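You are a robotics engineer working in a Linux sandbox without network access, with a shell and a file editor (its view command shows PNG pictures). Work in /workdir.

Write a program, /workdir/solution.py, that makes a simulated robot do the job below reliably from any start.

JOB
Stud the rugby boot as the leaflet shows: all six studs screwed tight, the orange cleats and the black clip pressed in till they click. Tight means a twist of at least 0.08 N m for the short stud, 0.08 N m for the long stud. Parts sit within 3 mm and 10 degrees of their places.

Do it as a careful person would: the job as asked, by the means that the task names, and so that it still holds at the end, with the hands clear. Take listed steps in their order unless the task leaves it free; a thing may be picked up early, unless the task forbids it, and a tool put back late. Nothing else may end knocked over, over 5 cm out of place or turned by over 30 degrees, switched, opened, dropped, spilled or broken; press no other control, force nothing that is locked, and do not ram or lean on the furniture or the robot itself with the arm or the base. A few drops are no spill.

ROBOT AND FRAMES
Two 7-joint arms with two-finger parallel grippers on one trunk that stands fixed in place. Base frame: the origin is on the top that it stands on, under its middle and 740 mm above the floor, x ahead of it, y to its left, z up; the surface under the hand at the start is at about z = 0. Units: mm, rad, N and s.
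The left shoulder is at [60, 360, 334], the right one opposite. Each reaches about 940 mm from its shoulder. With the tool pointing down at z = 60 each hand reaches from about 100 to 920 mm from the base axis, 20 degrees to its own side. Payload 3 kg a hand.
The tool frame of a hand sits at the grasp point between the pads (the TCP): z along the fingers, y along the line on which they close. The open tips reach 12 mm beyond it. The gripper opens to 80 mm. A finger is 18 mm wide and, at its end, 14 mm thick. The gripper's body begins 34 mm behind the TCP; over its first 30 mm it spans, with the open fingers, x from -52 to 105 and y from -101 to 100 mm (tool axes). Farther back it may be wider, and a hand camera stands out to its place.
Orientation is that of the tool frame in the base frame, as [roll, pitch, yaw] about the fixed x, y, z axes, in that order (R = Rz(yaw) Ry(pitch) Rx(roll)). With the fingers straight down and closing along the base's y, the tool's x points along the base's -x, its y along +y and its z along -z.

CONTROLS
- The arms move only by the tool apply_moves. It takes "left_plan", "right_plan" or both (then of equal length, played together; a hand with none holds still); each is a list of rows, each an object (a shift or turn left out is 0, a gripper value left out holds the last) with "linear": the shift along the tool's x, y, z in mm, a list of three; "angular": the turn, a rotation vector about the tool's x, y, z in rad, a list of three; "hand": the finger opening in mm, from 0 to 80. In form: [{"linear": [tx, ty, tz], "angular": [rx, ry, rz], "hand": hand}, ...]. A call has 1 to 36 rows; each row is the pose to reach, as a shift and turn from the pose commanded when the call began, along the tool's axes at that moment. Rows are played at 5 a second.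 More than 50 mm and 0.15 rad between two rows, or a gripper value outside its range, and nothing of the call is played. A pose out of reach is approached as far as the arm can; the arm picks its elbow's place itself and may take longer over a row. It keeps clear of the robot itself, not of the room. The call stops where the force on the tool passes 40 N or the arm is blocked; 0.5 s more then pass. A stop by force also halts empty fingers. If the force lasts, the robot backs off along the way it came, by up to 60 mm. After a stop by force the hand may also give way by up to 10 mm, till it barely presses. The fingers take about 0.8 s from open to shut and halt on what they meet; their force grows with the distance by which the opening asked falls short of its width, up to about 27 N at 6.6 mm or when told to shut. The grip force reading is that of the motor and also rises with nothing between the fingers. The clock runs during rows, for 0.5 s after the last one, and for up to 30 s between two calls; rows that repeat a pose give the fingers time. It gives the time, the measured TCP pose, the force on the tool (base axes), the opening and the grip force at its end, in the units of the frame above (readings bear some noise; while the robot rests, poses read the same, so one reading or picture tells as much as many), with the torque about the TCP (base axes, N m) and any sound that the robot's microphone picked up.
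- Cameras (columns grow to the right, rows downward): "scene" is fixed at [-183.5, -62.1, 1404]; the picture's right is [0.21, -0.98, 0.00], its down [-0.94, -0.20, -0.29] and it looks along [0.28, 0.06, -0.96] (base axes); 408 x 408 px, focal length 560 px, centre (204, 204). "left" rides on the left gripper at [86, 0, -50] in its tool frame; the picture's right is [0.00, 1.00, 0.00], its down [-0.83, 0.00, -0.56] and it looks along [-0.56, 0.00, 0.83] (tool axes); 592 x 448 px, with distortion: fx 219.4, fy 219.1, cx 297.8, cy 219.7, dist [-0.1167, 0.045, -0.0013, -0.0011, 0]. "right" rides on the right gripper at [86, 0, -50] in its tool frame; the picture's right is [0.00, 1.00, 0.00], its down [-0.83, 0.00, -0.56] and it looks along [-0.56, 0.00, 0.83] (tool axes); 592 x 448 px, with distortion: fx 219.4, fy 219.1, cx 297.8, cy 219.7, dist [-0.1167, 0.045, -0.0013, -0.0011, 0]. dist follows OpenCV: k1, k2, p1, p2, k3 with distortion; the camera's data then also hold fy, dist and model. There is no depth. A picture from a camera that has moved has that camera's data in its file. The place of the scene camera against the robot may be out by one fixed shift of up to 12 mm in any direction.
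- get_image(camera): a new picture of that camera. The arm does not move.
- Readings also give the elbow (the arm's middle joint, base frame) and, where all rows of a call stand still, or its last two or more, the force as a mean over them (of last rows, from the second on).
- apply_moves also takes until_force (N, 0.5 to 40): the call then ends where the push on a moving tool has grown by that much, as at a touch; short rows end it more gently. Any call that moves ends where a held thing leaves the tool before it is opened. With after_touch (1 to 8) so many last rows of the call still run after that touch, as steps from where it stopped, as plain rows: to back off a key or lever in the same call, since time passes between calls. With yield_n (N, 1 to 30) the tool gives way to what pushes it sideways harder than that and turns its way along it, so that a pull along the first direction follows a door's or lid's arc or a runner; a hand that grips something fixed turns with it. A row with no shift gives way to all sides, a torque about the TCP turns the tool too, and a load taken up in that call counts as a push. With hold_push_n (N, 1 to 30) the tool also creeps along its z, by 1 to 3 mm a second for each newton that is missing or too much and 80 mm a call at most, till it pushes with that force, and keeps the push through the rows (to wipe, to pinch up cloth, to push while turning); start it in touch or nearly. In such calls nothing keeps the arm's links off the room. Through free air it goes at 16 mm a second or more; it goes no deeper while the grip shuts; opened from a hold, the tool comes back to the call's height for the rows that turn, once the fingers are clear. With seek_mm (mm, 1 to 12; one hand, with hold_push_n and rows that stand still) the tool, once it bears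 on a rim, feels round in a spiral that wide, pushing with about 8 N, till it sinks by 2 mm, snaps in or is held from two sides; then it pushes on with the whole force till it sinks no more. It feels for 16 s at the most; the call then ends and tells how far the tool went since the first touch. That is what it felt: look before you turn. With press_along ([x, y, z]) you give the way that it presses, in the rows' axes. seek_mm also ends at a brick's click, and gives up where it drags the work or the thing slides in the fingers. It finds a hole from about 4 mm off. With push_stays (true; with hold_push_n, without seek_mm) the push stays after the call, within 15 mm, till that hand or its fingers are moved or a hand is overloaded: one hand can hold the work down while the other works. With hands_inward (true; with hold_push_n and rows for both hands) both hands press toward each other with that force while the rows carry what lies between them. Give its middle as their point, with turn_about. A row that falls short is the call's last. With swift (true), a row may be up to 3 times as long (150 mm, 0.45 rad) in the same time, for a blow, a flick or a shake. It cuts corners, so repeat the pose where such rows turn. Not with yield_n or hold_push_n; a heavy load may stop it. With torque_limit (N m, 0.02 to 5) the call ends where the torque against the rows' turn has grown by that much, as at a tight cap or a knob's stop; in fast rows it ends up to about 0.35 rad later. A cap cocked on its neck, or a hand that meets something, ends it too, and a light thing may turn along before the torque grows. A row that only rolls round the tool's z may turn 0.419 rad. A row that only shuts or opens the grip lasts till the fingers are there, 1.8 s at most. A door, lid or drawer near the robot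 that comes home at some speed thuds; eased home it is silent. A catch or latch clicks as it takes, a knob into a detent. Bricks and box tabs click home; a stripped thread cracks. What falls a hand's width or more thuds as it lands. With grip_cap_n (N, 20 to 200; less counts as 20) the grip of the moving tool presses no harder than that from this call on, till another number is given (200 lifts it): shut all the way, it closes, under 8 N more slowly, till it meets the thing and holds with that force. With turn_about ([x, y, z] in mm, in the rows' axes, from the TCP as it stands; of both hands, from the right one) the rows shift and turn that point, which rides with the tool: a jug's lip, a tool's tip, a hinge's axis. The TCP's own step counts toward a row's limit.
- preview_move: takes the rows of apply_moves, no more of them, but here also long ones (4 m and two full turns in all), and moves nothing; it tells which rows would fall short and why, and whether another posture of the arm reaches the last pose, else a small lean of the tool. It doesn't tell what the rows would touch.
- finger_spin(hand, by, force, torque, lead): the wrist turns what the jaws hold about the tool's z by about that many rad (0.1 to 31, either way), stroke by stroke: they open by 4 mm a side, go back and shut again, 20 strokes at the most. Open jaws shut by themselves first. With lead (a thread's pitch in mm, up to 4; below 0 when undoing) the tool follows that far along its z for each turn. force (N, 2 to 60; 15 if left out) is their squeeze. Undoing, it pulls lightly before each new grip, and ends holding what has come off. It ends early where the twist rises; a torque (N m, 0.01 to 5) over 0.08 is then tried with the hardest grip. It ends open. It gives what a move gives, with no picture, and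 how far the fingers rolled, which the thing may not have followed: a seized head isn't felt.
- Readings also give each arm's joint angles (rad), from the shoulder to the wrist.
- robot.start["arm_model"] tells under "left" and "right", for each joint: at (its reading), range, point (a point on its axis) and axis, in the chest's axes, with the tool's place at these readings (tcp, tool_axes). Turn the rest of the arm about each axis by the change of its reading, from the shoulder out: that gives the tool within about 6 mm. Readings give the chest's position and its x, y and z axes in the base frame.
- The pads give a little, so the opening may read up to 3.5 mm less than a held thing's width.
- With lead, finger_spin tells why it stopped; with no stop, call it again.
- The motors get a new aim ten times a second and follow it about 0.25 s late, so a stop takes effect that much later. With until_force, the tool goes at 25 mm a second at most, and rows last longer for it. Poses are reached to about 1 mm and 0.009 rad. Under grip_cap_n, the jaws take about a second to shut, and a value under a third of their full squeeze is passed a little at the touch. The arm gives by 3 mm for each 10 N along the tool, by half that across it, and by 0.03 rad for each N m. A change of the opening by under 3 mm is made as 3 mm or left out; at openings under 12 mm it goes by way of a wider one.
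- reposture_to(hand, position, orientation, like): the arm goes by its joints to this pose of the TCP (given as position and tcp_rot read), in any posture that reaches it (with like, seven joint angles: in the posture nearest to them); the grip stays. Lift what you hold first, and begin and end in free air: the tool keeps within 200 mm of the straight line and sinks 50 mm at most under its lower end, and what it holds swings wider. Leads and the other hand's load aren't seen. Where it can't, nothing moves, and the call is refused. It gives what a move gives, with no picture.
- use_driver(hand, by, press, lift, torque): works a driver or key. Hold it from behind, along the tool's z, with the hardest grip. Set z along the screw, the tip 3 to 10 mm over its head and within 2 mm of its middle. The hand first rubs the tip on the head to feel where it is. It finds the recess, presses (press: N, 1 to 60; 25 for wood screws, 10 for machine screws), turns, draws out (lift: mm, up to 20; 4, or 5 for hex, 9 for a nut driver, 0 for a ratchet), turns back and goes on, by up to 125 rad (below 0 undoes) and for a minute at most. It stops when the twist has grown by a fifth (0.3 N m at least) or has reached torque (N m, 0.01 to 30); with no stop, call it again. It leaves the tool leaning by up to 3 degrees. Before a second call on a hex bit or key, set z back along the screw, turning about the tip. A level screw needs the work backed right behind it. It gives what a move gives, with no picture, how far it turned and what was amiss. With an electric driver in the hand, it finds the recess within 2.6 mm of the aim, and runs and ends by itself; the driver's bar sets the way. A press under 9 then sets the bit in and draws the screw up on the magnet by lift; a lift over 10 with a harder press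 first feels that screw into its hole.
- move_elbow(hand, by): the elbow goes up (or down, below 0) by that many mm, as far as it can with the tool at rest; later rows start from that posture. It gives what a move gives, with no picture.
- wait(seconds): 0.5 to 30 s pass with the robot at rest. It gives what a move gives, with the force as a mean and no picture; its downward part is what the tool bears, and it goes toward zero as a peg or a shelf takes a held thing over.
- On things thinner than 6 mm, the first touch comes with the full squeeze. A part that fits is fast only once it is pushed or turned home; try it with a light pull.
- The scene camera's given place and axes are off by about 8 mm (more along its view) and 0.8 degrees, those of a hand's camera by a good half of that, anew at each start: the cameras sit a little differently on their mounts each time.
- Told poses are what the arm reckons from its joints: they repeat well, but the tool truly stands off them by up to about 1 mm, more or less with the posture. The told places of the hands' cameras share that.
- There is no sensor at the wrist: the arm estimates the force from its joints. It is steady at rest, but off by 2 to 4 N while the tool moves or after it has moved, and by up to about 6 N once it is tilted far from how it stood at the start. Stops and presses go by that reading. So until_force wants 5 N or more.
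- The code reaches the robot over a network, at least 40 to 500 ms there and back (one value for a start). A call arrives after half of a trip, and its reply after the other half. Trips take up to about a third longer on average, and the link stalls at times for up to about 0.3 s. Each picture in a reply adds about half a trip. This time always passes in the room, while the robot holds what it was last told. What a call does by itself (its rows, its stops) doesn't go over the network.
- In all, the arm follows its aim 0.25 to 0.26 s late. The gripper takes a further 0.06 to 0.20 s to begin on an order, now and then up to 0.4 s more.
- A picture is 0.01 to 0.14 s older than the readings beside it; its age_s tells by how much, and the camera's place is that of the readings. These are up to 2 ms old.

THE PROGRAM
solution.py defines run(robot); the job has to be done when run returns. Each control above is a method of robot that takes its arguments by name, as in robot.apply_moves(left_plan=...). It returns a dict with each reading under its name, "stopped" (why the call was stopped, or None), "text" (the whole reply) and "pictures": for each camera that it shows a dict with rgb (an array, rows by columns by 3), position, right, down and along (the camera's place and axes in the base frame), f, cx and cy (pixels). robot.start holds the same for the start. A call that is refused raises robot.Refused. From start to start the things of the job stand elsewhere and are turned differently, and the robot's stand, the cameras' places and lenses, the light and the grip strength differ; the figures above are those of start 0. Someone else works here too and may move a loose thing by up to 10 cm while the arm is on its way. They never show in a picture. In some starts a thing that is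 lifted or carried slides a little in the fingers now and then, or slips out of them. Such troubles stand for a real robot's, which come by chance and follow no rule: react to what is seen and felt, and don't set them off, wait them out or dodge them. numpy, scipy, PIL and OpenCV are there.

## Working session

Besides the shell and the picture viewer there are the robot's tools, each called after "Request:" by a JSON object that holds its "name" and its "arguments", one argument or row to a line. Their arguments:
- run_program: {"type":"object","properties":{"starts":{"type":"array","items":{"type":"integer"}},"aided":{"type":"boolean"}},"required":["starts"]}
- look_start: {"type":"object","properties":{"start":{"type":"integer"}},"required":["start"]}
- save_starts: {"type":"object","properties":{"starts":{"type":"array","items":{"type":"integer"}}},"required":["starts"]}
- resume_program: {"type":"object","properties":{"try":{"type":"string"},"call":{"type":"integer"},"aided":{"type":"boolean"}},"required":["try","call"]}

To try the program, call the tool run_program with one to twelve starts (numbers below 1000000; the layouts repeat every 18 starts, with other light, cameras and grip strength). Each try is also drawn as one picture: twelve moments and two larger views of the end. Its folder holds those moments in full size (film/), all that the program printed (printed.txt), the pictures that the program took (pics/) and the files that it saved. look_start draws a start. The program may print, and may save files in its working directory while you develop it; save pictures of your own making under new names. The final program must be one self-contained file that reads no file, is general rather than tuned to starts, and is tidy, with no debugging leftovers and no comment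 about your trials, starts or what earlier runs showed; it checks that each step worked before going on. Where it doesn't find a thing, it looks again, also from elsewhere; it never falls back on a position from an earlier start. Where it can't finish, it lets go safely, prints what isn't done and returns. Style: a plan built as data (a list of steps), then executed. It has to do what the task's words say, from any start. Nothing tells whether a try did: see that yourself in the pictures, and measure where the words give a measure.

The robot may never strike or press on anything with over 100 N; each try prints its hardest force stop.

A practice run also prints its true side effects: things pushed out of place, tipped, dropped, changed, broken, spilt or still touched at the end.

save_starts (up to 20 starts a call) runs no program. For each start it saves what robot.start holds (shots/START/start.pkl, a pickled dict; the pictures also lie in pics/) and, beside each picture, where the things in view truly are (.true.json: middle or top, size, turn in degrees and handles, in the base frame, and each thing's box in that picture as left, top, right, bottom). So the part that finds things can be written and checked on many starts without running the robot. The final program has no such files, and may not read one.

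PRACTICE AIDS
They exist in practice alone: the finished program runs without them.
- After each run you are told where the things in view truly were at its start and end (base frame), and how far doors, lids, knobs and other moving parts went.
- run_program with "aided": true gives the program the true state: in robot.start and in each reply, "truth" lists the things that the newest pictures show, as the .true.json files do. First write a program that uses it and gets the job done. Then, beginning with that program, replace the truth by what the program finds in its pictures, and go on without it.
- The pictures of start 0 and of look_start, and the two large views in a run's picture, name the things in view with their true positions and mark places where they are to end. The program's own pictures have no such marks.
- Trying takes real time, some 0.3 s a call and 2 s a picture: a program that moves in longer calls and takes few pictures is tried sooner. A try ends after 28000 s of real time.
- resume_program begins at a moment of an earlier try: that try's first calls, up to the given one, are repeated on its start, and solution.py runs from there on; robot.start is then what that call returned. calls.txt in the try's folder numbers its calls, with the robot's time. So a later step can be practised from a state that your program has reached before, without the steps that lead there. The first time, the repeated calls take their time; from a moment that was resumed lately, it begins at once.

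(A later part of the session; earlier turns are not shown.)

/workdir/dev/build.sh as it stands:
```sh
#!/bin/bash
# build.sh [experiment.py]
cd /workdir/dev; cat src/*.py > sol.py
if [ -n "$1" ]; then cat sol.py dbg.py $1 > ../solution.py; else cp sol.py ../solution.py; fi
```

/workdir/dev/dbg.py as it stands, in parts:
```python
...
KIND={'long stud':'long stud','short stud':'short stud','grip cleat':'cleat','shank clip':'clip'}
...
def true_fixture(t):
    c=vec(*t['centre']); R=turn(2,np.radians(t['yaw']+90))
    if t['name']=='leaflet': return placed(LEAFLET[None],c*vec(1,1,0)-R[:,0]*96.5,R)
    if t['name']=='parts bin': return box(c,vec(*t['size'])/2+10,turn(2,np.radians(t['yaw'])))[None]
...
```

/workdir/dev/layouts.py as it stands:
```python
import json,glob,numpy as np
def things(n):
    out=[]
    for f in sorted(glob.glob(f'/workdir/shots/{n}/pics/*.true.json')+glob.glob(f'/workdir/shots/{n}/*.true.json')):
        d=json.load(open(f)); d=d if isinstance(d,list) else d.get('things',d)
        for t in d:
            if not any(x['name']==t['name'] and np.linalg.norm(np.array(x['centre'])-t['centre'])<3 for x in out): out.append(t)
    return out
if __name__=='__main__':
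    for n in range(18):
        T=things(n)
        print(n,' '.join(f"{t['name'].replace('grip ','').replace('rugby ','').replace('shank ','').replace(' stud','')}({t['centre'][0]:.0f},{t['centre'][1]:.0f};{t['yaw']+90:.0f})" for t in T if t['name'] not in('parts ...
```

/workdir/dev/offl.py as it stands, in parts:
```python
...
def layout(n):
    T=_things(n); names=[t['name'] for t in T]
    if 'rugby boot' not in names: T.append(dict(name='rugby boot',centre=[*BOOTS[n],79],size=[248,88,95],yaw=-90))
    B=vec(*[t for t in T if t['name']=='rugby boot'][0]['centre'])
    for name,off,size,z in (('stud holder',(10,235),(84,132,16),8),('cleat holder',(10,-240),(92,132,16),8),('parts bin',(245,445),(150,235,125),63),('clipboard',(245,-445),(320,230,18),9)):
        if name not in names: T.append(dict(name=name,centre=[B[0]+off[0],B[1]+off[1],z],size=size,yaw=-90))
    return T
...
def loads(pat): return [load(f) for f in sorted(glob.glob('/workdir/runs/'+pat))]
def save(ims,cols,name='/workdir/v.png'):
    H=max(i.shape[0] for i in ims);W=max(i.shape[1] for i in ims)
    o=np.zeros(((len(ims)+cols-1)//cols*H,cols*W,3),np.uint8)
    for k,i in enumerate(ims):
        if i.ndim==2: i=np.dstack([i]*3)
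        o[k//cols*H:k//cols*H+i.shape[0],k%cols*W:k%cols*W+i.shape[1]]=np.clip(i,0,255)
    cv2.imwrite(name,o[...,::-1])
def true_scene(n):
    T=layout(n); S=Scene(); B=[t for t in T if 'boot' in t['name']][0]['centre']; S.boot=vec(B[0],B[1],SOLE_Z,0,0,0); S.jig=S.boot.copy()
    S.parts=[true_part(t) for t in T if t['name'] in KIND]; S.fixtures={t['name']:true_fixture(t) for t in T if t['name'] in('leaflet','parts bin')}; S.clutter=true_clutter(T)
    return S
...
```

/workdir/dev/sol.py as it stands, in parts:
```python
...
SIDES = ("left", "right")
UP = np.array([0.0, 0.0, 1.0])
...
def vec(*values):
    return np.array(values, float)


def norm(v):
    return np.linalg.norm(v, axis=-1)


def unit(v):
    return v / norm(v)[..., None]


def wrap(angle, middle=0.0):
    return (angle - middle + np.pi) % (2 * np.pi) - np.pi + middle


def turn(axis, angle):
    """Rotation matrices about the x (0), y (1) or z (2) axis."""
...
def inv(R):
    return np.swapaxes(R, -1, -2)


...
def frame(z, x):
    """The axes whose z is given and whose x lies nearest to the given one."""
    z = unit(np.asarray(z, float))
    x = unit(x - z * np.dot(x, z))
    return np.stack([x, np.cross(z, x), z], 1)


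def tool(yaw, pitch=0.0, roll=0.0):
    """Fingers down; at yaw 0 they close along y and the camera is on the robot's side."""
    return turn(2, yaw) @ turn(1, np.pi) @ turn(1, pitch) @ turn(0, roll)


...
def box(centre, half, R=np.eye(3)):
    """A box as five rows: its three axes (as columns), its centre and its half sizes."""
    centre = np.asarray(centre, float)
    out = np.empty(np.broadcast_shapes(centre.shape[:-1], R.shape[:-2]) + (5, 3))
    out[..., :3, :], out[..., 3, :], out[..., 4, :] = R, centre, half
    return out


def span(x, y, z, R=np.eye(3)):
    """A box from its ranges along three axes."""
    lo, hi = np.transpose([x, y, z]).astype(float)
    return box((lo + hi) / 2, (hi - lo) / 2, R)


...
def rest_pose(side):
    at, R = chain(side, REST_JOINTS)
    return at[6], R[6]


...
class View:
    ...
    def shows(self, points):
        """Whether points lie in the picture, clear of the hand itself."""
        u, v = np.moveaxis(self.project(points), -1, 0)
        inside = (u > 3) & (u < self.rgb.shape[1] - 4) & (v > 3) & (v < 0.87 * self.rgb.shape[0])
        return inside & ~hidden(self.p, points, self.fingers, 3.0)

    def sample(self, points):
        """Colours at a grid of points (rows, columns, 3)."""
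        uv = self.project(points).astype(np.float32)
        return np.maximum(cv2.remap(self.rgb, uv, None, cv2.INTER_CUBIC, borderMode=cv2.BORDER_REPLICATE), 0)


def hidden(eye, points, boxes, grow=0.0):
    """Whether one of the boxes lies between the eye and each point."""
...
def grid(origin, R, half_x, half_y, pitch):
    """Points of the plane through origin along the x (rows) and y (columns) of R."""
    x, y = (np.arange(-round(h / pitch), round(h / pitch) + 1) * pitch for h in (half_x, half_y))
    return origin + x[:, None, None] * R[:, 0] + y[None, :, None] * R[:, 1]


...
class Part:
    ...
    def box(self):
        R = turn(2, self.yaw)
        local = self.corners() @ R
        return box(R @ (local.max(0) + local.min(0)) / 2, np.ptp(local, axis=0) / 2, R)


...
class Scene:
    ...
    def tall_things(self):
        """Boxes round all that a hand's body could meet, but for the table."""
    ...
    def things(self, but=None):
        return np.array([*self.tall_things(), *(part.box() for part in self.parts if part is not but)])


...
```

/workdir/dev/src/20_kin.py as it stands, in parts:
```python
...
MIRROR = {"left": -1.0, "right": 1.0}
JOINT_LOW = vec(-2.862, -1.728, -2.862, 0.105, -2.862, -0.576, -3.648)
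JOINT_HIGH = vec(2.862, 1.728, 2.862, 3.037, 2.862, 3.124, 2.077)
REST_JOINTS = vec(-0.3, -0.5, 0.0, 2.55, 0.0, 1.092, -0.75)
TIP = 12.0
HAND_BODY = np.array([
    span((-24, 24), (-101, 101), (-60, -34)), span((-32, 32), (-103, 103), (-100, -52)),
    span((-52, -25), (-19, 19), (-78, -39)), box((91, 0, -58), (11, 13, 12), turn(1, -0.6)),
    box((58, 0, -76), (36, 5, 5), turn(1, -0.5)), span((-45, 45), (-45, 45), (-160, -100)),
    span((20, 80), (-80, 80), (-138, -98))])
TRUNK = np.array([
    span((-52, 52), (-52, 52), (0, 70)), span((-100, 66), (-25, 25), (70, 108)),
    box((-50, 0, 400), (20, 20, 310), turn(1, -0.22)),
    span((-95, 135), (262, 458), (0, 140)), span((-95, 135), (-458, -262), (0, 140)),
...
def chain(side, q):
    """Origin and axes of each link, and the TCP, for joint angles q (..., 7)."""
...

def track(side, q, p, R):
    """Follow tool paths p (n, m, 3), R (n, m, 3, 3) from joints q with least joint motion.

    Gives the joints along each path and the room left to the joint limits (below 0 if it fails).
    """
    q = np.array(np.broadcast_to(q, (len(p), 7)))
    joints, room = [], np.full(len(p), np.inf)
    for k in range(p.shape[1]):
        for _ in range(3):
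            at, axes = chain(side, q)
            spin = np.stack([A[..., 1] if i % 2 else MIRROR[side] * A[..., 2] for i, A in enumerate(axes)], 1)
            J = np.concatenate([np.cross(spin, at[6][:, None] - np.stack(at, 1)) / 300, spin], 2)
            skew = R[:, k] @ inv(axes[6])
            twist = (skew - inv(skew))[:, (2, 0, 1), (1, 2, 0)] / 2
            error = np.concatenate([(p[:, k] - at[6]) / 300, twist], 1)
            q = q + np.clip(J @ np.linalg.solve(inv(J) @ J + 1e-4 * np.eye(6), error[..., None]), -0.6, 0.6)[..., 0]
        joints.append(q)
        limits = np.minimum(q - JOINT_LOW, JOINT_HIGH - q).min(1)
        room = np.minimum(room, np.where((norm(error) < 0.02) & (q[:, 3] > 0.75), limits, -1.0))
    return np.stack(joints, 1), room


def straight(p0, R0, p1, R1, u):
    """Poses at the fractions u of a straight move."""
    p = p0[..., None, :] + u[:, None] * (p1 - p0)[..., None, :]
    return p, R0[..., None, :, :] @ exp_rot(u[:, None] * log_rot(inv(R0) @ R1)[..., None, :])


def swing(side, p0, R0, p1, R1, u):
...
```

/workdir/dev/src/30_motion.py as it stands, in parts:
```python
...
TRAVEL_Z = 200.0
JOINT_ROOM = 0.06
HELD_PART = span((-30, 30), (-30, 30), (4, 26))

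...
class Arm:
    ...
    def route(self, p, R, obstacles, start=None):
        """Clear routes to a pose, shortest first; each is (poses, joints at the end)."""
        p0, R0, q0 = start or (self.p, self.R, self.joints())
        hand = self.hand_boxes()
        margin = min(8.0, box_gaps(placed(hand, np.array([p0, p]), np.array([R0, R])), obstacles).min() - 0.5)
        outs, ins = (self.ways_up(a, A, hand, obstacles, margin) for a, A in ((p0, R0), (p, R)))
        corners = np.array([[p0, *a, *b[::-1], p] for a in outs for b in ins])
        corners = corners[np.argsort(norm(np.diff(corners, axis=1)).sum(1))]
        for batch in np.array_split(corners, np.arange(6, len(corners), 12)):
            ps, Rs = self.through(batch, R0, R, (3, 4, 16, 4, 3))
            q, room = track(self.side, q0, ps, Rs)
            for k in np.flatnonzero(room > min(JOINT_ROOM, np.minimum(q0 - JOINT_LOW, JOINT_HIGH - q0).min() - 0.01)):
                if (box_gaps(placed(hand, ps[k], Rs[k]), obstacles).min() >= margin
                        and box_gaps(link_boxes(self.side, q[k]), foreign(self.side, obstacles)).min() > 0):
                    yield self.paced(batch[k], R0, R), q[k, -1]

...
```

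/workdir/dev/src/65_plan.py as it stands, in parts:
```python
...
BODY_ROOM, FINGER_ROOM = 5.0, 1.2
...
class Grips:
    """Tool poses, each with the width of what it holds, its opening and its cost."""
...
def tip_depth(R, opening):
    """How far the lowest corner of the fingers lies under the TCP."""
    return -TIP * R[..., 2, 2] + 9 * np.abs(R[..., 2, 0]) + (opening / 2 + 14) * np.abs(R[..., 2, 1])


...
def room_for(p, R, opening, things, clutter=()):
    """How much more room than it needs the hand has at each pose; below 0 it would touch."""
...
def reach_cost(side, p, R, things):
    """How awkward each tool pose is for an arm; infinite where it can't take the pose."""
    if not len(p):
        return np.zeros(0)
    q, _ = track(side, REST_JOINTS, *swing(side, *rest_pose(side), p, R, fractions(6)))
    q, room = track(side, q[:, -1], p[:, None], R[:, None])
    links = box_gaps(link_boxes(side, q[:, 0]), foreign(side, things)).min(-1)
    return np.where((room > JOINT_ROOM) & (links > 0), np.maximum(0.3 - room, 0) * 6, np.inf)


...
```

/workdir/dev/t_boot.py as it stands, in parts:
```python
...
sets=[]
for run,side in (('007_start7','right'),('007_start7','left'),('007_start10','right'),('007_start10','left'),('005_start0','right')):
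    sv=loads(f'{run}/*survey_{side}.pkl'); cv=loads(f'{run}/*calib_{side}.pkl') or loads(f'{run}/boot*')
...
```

View /workdir/v.png

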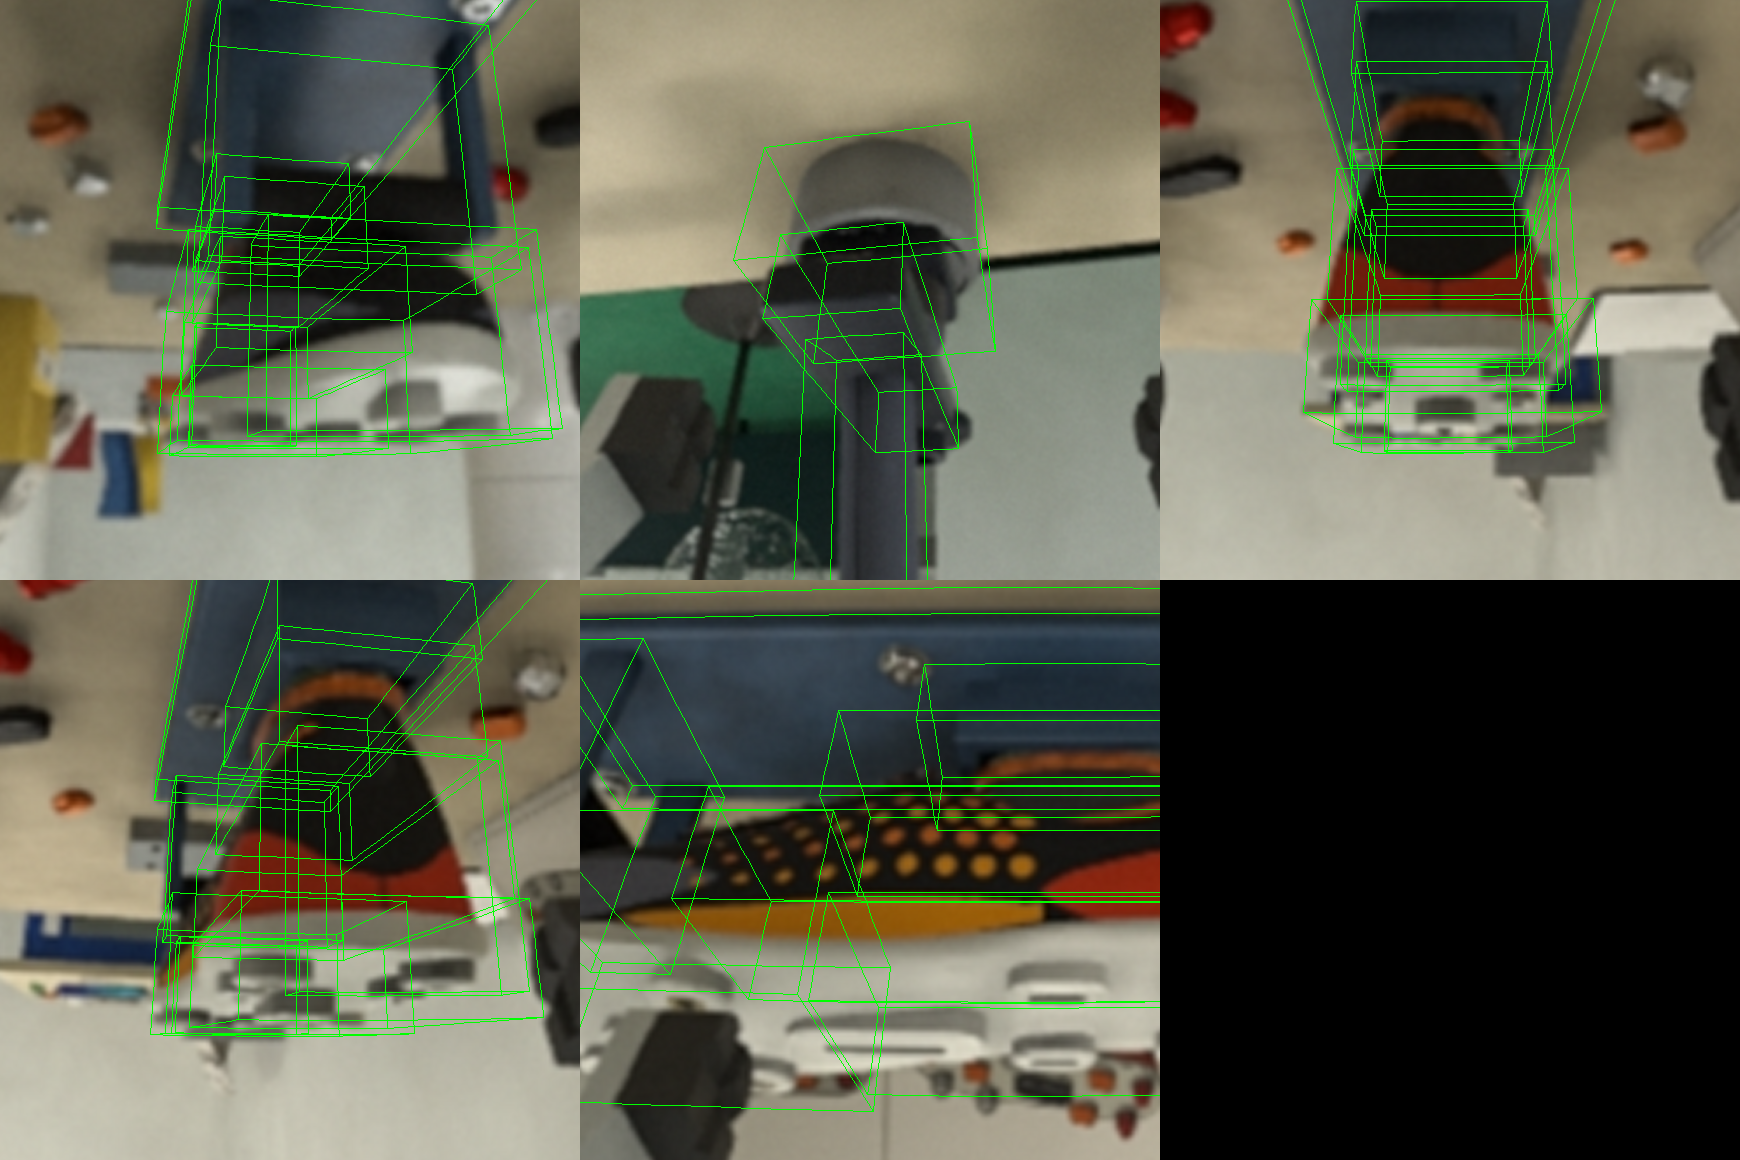

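View /workdir/v2.png

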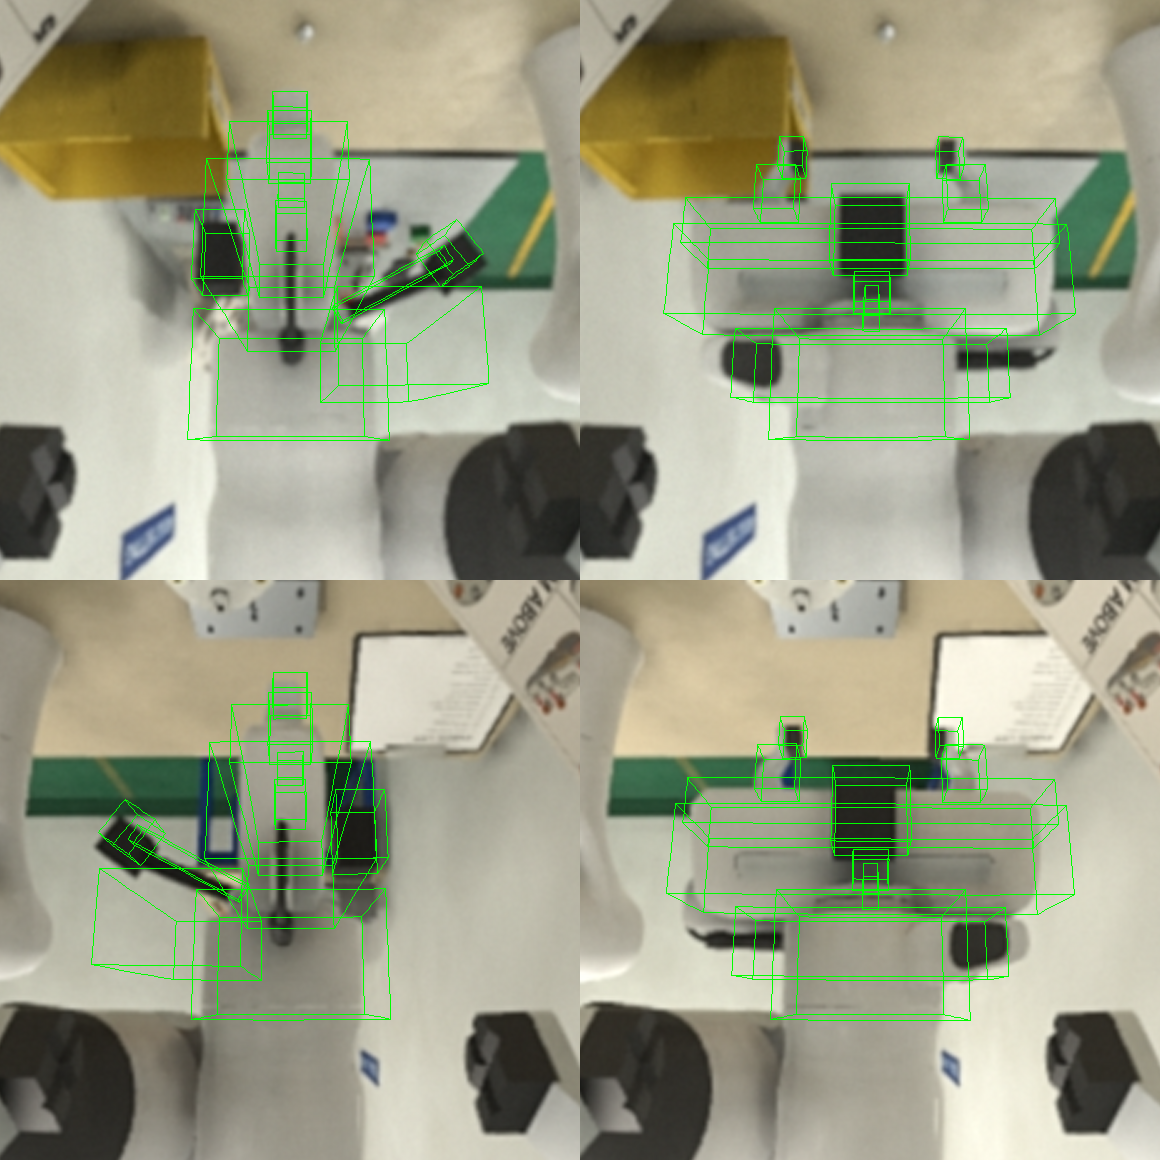

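```bash
cd /workdir/dev; python3 - <<'E'
p='src/20_kin.py'; s=open(p).read()
s=s.replace("box((91, 0, -58), (11, 13, 12), turn(1, -0.6))","box((93, 0, -60), (12, 14, 13), turn(1, -0.6))")
s=s.replace("span((20, 80), (-80, 80), (-138, -98))","span((-45, 22), (-95, 95), (-138, -100))")
s=s.replace("""    span((-52, 52), (-52, 52), (0, 70)), span((-100, 66), (-25, 25), (70, 108)),
""","""    *(box((0, 0, 35), (51, 22, 35), turn(2, k * np.pi / 4)) for k in range(4)), span((-100, 66), (-25, 25), (70, 108)),
""")
old=s[s.index("def track("):s.index("def straight(")]
new='''def track(side, q, p, R):
    """Follow tool paths p (n, m, 3), R (n, m, 3, 3) from joints q with least joint motion.

    Gives the joints along each path and the room left to the joint limits (below 0 if it fails).
    """
    q = np.array(np.broadcast_to(q, (len(p), 7)))
    joints, room = [], np.full(len(p), np.inf)
    for k in range(p.shape[1]):
        for _ in range(4):
            at, axes = chain(side, q)
            spin = np.stack([A[..., 1] if i % 2 else MIRROR[side] * A[..., 2] for i, A in enumerate(axes)], 1)
            J = np.concatenate([np.cross(spin, at[6][:, None] - np.stack(at, 1)) / 300, spin], 2)
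            skew = R[:, k] @ inv(axes[6])
            twist = (skew - inv(skew))[:, (2, 0, 1), (1, 2, 0)] / 2
            error = np.concatenate([(p[:, k] - at[6]) / 300, twist], 1)
            free = np.ones(q.shape)
            for _ in range(2):
                moving = J * free[..., None]
                step = (moving @ np.linalg.solve(inv(moving) @ moving + 1e-4 * np.eye(6), error[..., None]))[..., 0]
                free = np.where(step > 0, q < JOINT_HIGH - JOINT_ROOM, q > JOINT_LOW + JOINT_ROOM) * free
            q = np.clip(q + np.clip(step, -0.6, 0.6), JOINT_LOW + JOINT_ROOM, JOINT_HIGH - JOINT_ROOM)
        joints.append(q)
        limits = np.minimum(q - JOINT_LOW, JOINT_HIGH - q).min(1)
        room = np.minimum(room, np.where((norm(error) < 0.02) & (q[:, 3] > 0.75), limits, -1.0))
    return np.stack(joints, 1), room


'''
s=s.replace(old,new).replace("TIP = 12.0","JOINT_ROOM = 0.06\nTIP = 12.0")
open(p,'w').write(s)
p='src/30_motion.py'; s=open(p).read()
s=s.replace("JOINT_ROOM = 0.06\n","").replace("room > min(JOINT_ROOM, np.minimum(q0 - JOINT_LOW, JOINT_HIGH - q0).min() - 0.01)","room > 0")
open(p,'w').write(s)
p='src/65_plan.py'; s=open(p).read()
s=s.replace("(room > JOINT_ROOM) & (links > 0)","(room > 0) & (links > 0)")
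open(p,'w').write(s)
E
./build.sh; cat > t_block2.py <<'E'
exec(open('/workdir/dev/offl.py').read())
def wide(part):
    askew,pitch,roll,shift,side=(v.ravel() for v in np.meshgrid(np.radians(np.arange(0,360,7.5)),np.arange(-0.85,0.61,0.07),(0,-0.15,0.15),(0,-5,5),(0,-10,10,-20,20)))
    R=tool(part.yaw+askew,pitch,roll); spare=8+2*np.abs(side)
    corners=part.corners(); across=R[:,:,1]@corners.T; width=np.ptp(across,axis=1)
    ends=[np.exp(2*(side-side.max(1,keepdims=True))) for side in (across,-across)]
    middle=sum(end@corners/end.sum(1,keepdims=True) for end in ends)/2
    p=middle-6*R[:,:,2]+shift[:,None]*unit(R[:,:,0]*vec(1,1,0))+side[:,None]*R[:,:,1]*vec(1,1,0)
    p[:,2]=np.maximum(p[:,2],part.floor+2+tip_depth(R,width+spare))
    g=Grips(p,R,width,width+spare,2*np.abs(pitch)+3*np.abs(roll)+np.abs(shift)*.3); 
    ok=(width+spare<=80)&((roll==0)|(side==0))
    return g[ok],np.c_[np.degrees(wrap(part.yaw+askew)),np.degrees(askew),pitch,roll,shift,side][ok]
for n,xy in ((0,(185,-90)),(7,(314,226)),(14,(299,-21)),(15,(158,5)),(15,(272,151)),(6,(416,-73))):
    S=true_scene(n); part=min(S.parts,key=lambda p:norm(p.xy-xy))
    lf=[t for t in layout(n) if t['name']=='leaflet'][0]; rel=lf['centre'][0]-S.boot[0]; lf['centre'][0]+=min(298-rel,42); lf['yaw']=-90; S.fixtures['leaflet']=true_fixture(lf)
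    th=S.things(part); g0,info=wide(part)
    room=room_for(g0.p,g0.R,g0.opening,th)+BODY_ROOM
    k=np.argsort(-room)[:1500]; rc=np.array([reach_cost(s,g0.p[k],g0.R[k],th) for s in SIDES]); ok=np.isfinite(rc).any(0)
    print(n,part, 'best',room.max(),info[k[0]])
    for name,sel in (('all',ok),('noside',ok&(info[k,5]==0)),('noroll',ok&(info[k,3]==0)),('plain',ok&(info[k,3]==0)&(info[k,5]==0))):
        if sel.any(): j=sel.argmax(); print(f"    {name} gap {room[k[j]]:.1f} {info[k[j]]} {rc[:,j]} p {g0.p[k[j]]}")
E
time python3 t_block2.py
```

```text
0 Part(kind='short stud', rest='lying', xy=array([185., -90.]), yaw=np.float64(-0.8203047484373349), floor=0) best 9.660221013804072 [ 5.5  52.5  -0.5   0.15  5.    0.  ]
    all gap 9.7 [ 5.5  52.5  -0.5   0.15  5.    0.  ] [ inf 1.04] p [175.46 -89.82  20.44]
    noside gap 9.7 [ 5.5  52.5  -0.5   0.15  5.    0.  ] [ inf 1.04] p [175.46 -89.82  20.44]
    noroll gap 8.3 [-2.  45.  -0.5  0.   5.  20. ] [ inf 1.21] p [175.69 -69.75  16.85]
    plain gap 8.3 [-9.5 37.5 -0.5  0.   5.   0. ] [ inf 1.05] p [175.34 -88.81  16.85]
7 Part(kind='cleat', rest='lying', xy=array([314., 226.]), yaw=np.float64(-0.5410520681182421), floor=12) best 3.6826587241783884 [ -1.    30.    -0.64   0.     5.   -20.  ]
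    all gap 3.5 [ 6.5  37.5  -0.64  0.    5.   20.  ] [ inf 1.44] p [301.03 245.04  29.  ]
    noside gap 1.3 [ 6.5  37.5  -0.64  0.    5.    0.  ] [ inf 1.44] p [303.3  225.17  29.  ]
    noroll gap 3.5 [ 6.5  37.5  -0.64  0.    5.   20.  ] [ inf 1.44] p [301.03 245.04  29.  ]
    plain gap 1.3 [ 6.5  37.5  -0.64  0.    5.    0.  ] [ inf 1.44] p [303.3  225.17  29.  ]
14 Part(kind='cleat', rest='lying', xy=array([299., -21.]), yaw=np.float64(-0.6981317007977318), floor=0) best 8.597915854329148 [ 5.   45.   -0.5   0.15  5.    0.  ]
    all gap 8.3 [-2.5 37.5 -0.5  0.   5.   0. ] [ inf 1.44] p [289.01 -20.18  16.85]
    noside gap 8.3 [-2.5 37.5 -0.5  0.   5.   0. ] [ inf 1.44] p [289.01 -20.18  16.85]
    noroll gap 8.3 [-2.5 37.5 -0.5  0.   5.   0. ] [ inf 1.44] p [289.01 -20.18  16.85]
    plain gap 8.3 [-2.5 37.5 -0.5  0.   5.   0. ] [ inf 1.44] p [289.01 -20.18  16.85]
15 Part(kind='long stud', rest='lying', xy=array([158.,   5.]), yaw=np.float64(4.276056667386108), floor=0) best 11.603842146256156 [-17.5   97.5   -0.29   0.    -5.    20.  ]
    all gap 7.8 [-17.5   97.5   -0.36   0.    -5.    20.  ] [0.81  inf] p [166.6   23.26  16.4 ]
    noside gap 6.2 [-25.    90.    -0.29   0.    -5.     0.  ] [0.52  inf] p [160.97   3.6   16.07]
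    noroll gap 7.8 [-17.5   97.5   -0.36   0.    -5.    20.  ] [0.81  inf] p [166.6   23.26  16.4 ]
    plain gap 6.2 [-25.    90.    -0.29   0.    -5.     0.  ] [0.52  inf] p [160.97   3.6   16.07]
15 Part(kind='short stud', rest='lying', xy=array([272., 151.]), yaw=np.float64(2.2863813201125716), floor=0) best 11.194408875502276 [-131.5    97.5    -0.43    0.      5.    -20.  ]
    all gap 11.2 [-131.5    97.5    -0.43    0.      5.    -20.  ] [0.54 0.  ] p [262.11 170.01  16.66]
    noside gap 7.2 [-139.     90.     -0.5    -0.15    5.      0.  ] [0.33 0.  ] p [277.39 156.91  20.57]
    noroll gap 11.2 [-131.5    97.5    -0.43    0.      5.    -20.  ] [0.54 0.  ] p [262.11 170.01  16.66]
    plain gap 6.1 [-94.  135.   -0.5   0.    5.    0. ] [0.44 0.  ] p [272.31 156.74  16.85]
6 Part(kind='clip', rest='leaning', xy=array([416., -73.]), yaw=np.float64(3.0892327760299634), floor=0) best 10.996930136730949 [-175.5     7.5    -0.5     0.15    5.      0.  ]
    all gap 11.0 [-175.5     7.5    -0.5     0.15    5.      0.  ] [0. 0.] p [423.72 -73.28  22.63]
    noside gap 11.0 [-175.5     7.5    -0.5     0.15    5.      0.  ] [0. 0.] p [423.72 -73.28  22.63]
    noroll gap 9.9 [-78.   105.     0.55   0.    -5.    20.  ] [0. 0.] p [437.17 -77.09  16.93]
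    plain gap 7.9 [102.  285.   -0.5   0.    5.    0. ] [0. 0.] p [417.55 -80.99  16.85]
real	0m20.962s
user	0m17.344s
sys	0m4.882s
```

```bash
cd /workdir/dev; cat > t_x.py <<'E'
exec(open('/workdir/dev/offl.py').read())
ims=[]
for run,n in (('007_start7',7),('007_start10',10)):
  S=true_scene(n)
  for v in loads(run+'/*close*.pkl'):
    for part in S.parts:
        d=norm(v.p-part.middle())
        if d<200 and v.shows(part.middle()) and not hidden(v.p,part.middle(),S.tall_things()):
            w=unit(part.middle()-v.p); R=frame(w,UP); im=v.sample(grid(part.middle(),R@np.diag([-1,1,-1])@np.diag([1,-1,-1]),22 if part.kind!='clip' else 34,22 if part.kind!='clip' else 34,0.22 if part.kind!='clip' else .34)).copy()
            cv2.putText(im,f'{d:.0f} {np.degrees(np.arccos(-w[2])):.0f}',(2,14),0,0.5,(0,0,255)); ims.append(im)
print(len(ims)); save(ims[:40],8)
E
python3 t_x.py
```

```text
37
```

View /workdir/v.png

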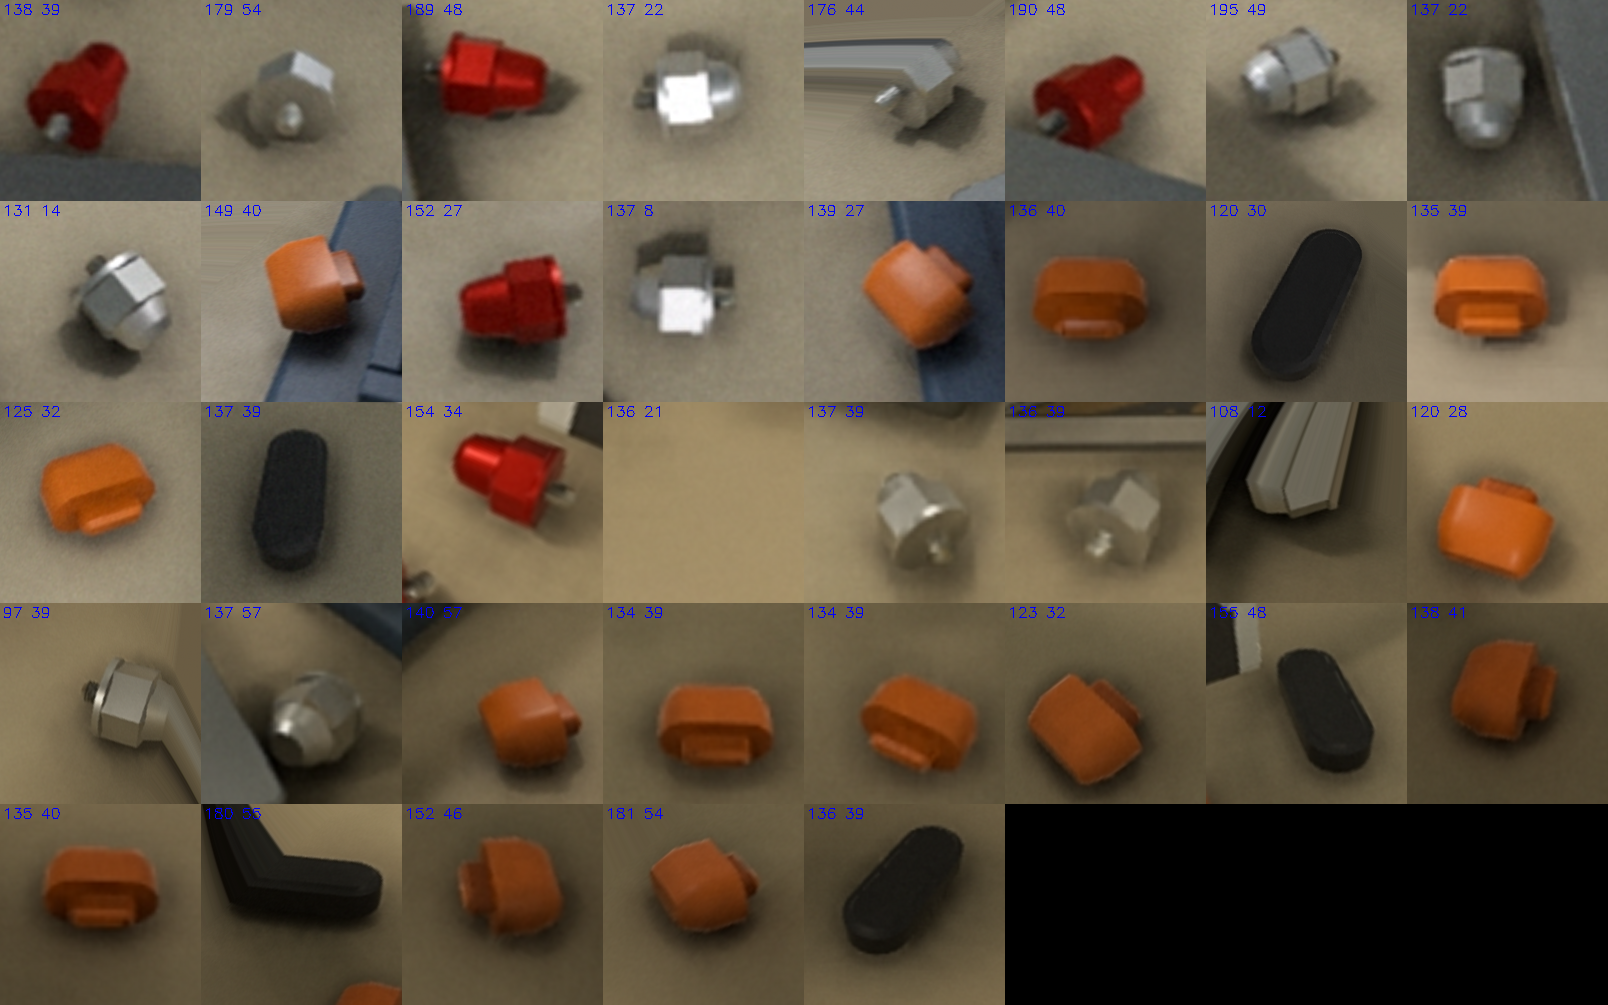

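```bash
cd /workdir/dev; cat e_survey.py; python3 - <<'E'
exec(open('/workdir/dev/offl.py').read())
print([t for t in _things(7) if 'cleat' in t['name']][:4]); print([t for t in _things(6) if 'clip' in t['name']]); print([t for t in _things(17) if t['tilt'] not in (0,90,95)])
print(rest_pose('left'),rest_pose('right'))
import collections
print(collections.Counter((t['name'],t['tilt'],tuple(t['foot_top_z']),tuple(t['size'])) for n in range(18) for t in _things(n) if t['name'] in KIND))
E
grep -h "spin\|reply" ../runs/009_start4/printed.txt | cut -c1-300 | tail -12
```

```text
def run(robot):
    rig=Rig(robot); L,Rr=rig.arms['left'],rig.arms['right']
    L.retire()
    for arm,pts in ((Rr,[(400,-110),(190,-120),(300,-300)]),(L,[(400,180),(190,130),(310,380)])):
        for x,y in pts:
            t=time.process_time(); arm.travel(*campose((x,y,370),0,0.45)); rig.look(arm.side,'survey'); print('survey',arm.side,x,y,arm.joints(),rig.last['time'],round(time.process_time()-t,2))
        B=[vec(*t['centre']) for t in rig.things if t['name']=='rugby boot'][0]*vec(1,1,0)
        s=MIRROR[arm.side]
        for off,yaw,pitch in (((90,0,300),0,0.45),((-30,0,260),0,0.3),((0,-30*s,250),s*1.57,0.2),((30,0,260),s*3.1,0.2)):
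            try:
                arm.travel(*campose(B+off,yaw,pitch)); rig.look(arm.side,'calib'); print('calib',arm.side,off,arm.joints(),rig.last['time'])
            except Trouble as e: print(e)
        arm.retire()
    parts=[t for t in rig.things if 'holder' not in t['name'] and t['name'].split()[-1] in('stud','cleat','clip')]
    print(len(parts))
    for t in parts:
        c=vec(*t['centre']); y0=np.radians(t['yaw']-90); done=False
        cands=[(dy,pt) for pt in (0,0.3,-0.3,0.55) for dy in (0,0.5,-0.5,1,-1,1.5,-1.5,2,-2,2.6,-2.6,3.14)]
        t0=time.process_time()
        for dy,pt in cands:
            R=tool(y0+dy,pt); p=c-R[:,2]*55
            for arm in sorted(rig.arms.values(),key=lambda a:norm(c-SHOULDER[a.side])):
                obs=np.vstack([TRUNK,true_boxes(rig.things)])
                if box_gaps(placed(arm.hand_boxes(),p,R),obs).min()<8: continue
                p0,R0=arm.rest_pose()
                if track(arm.side,REST_JOINTS,*[x[None] for x in swing(arm.side,p0,R0,p,R,fractions(8))])[0][0,-1,3]>2.97: continue
                if next(arm.route(p,R,obs,(p0,R0,REST_JOINTS)),None) is None: continue
                try:
                    rig.other(arm).retire(); arm.travel(p,R,opening=30); rig.look(arm.side,'close'); done=True
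                    print(t['name'],c,arm.side,dy,pt,arm.joints(),rig.last['time'],round(time.process_time()-t0,2)); break
                except Trouble as e: print('  ',t['name'],c,e)
            if done: break
        if not done: print('NO VIEW',t)
[{'name': 'grip cleat', 'centre': [314.0, 226.0, 18.0], 'size': [24.0, 12.0, 20.0], 'yaw': -121.0, 'tilt': 95, 'foot_top_z': [11.0, 26.0], 'box': [121, 104, 136, 119]}, {'name': 'grip cleat', 'centre': [253.0, -85.0, 6.0], 'size': [24.0, 12.0, 20.0], 'yaw': 147.0, 'tilt': 95, 'foot_top_z': [-1.0, 14.0], 'box': [-177, 16, -115, 53]}, {'name': 'grip cleat', 'centre': [403.0, -207.0, 6.0], 'size': [24.0, 12.0, 20.0], 'yaw': 78.0, 'tilt': 95, 'foot_top_z': [-1.0, 14.0], 'box': [-116, 140, -73, 156]}, {'name': 'grip cleat', 'centre': [438.0, 104.0, 6.0], 'size': [24.0, 12.0, 20.0], 'yaw': -16.0, 'tilt': 95, 'foot_top_z': [-1.0, 14.0], 'box': [97, 170, 109, 178]}]
[{'name': 'shank clip', 'centre': [416.0, -73.0, 7.0], 'size': [54.0, 21.0, 15.0], 'yaw': 87.0, 'tilt': 31, 'foot_top_z': [-5.0, 19.0], 'box': [-46, -30, 40, 19]}]
[{'name': 'short stud', 'centre': [427.0, 194.0, 9.0], 'size': [18.0, 16.0, 22.0], 'yaw': -54.0, 'tilt': 41, 'foot_top_z': [-7.0, 26.0], 'box': [228, 32, 242, 47]}]
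(array([430.29, 474.54, 339.99]), array([[-0.9 ,  0.43, -0.  ],
       [ 0.43,  0.9 , -0.  ],
       [ 0.  , -0.  , -1.  ]])) (array([ 430.29, -474.54,  339.99]), array([[-0.9 , -0.43, -0.  ],
       [-0.43,  0.9 ,  0.  ],
       [ 0.  ,  0.  , -1.  ]]))
Counter({('short stud', 90, (0.0, 16.0), (18.0, 16.0, 22.0)): 71, ('grip cleat', 95, (-1.0, 14.0), (24.0, 12.0, 20.0)): 70, ('long stud', 90, (0.0, 16.0), (18.0, 16.0, 27.0)): 36, ('shank clip', 0, (0.0, 15.0), (54.0, 21.0, 15.0)): 16, ('shank clip', 31, (-5.0, 19.0), (54.0, 21.0, 15.0)): 2, ('grip cleat', 95, (11.0, 26.0), (24.0, 12.0, 20.0)): 1, ('short stud', 41, (-7.0, 26.0), (18.0, 16.0, 22.0)): 1})
   reply 7 apply_moves None ['the right tool went since the first touch: [-2.9, -0.6, -2.4]']
   reply 9 finger_spin None ['fingers rolled: 19.548', 'strokes: 7']
spin right p=[334.6  45.6 134.8] gap=25.1 f=0.0 F=[0.6 0.5 0.8] t=131.2 [ 0.7 -0.8 16.2] [ 0.74  0.18  0.22  2.44 -0.08  0.53  1.78]
   reply 11 finger_spin the twist at the wrist rose to the torque asked for ['fingers rolled: 18.012', 'strokes: 8', 'stopped: the twist at the wrist rose to the torque asked for']
spin right p=[336.3  45.6 133.2] gap=25.1 f=0.1 F=[0.3 0.  1.5] t=208.9 [ 2.4 -0.8 14.6] [ 0.52  0.2   0.44  2.43 -0.17  0.53  0.09]
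   reply 13 finger_spin the twist at the wrist rose to the torque asked for ['fingers rolled: 0.035', 'strokes: 2', 'stopped: the twist at the wrist rose to the torque asked for']
spin right p=[336.4  46.5 133. ] gap=25.1 f=0.1 F=[ 0.  -0.3  0.4] t=220.4 [ 2.5  0.1 14.4] [ 0.53  0.2   0.43  2.43 -0.17  0.53  0.15]
```

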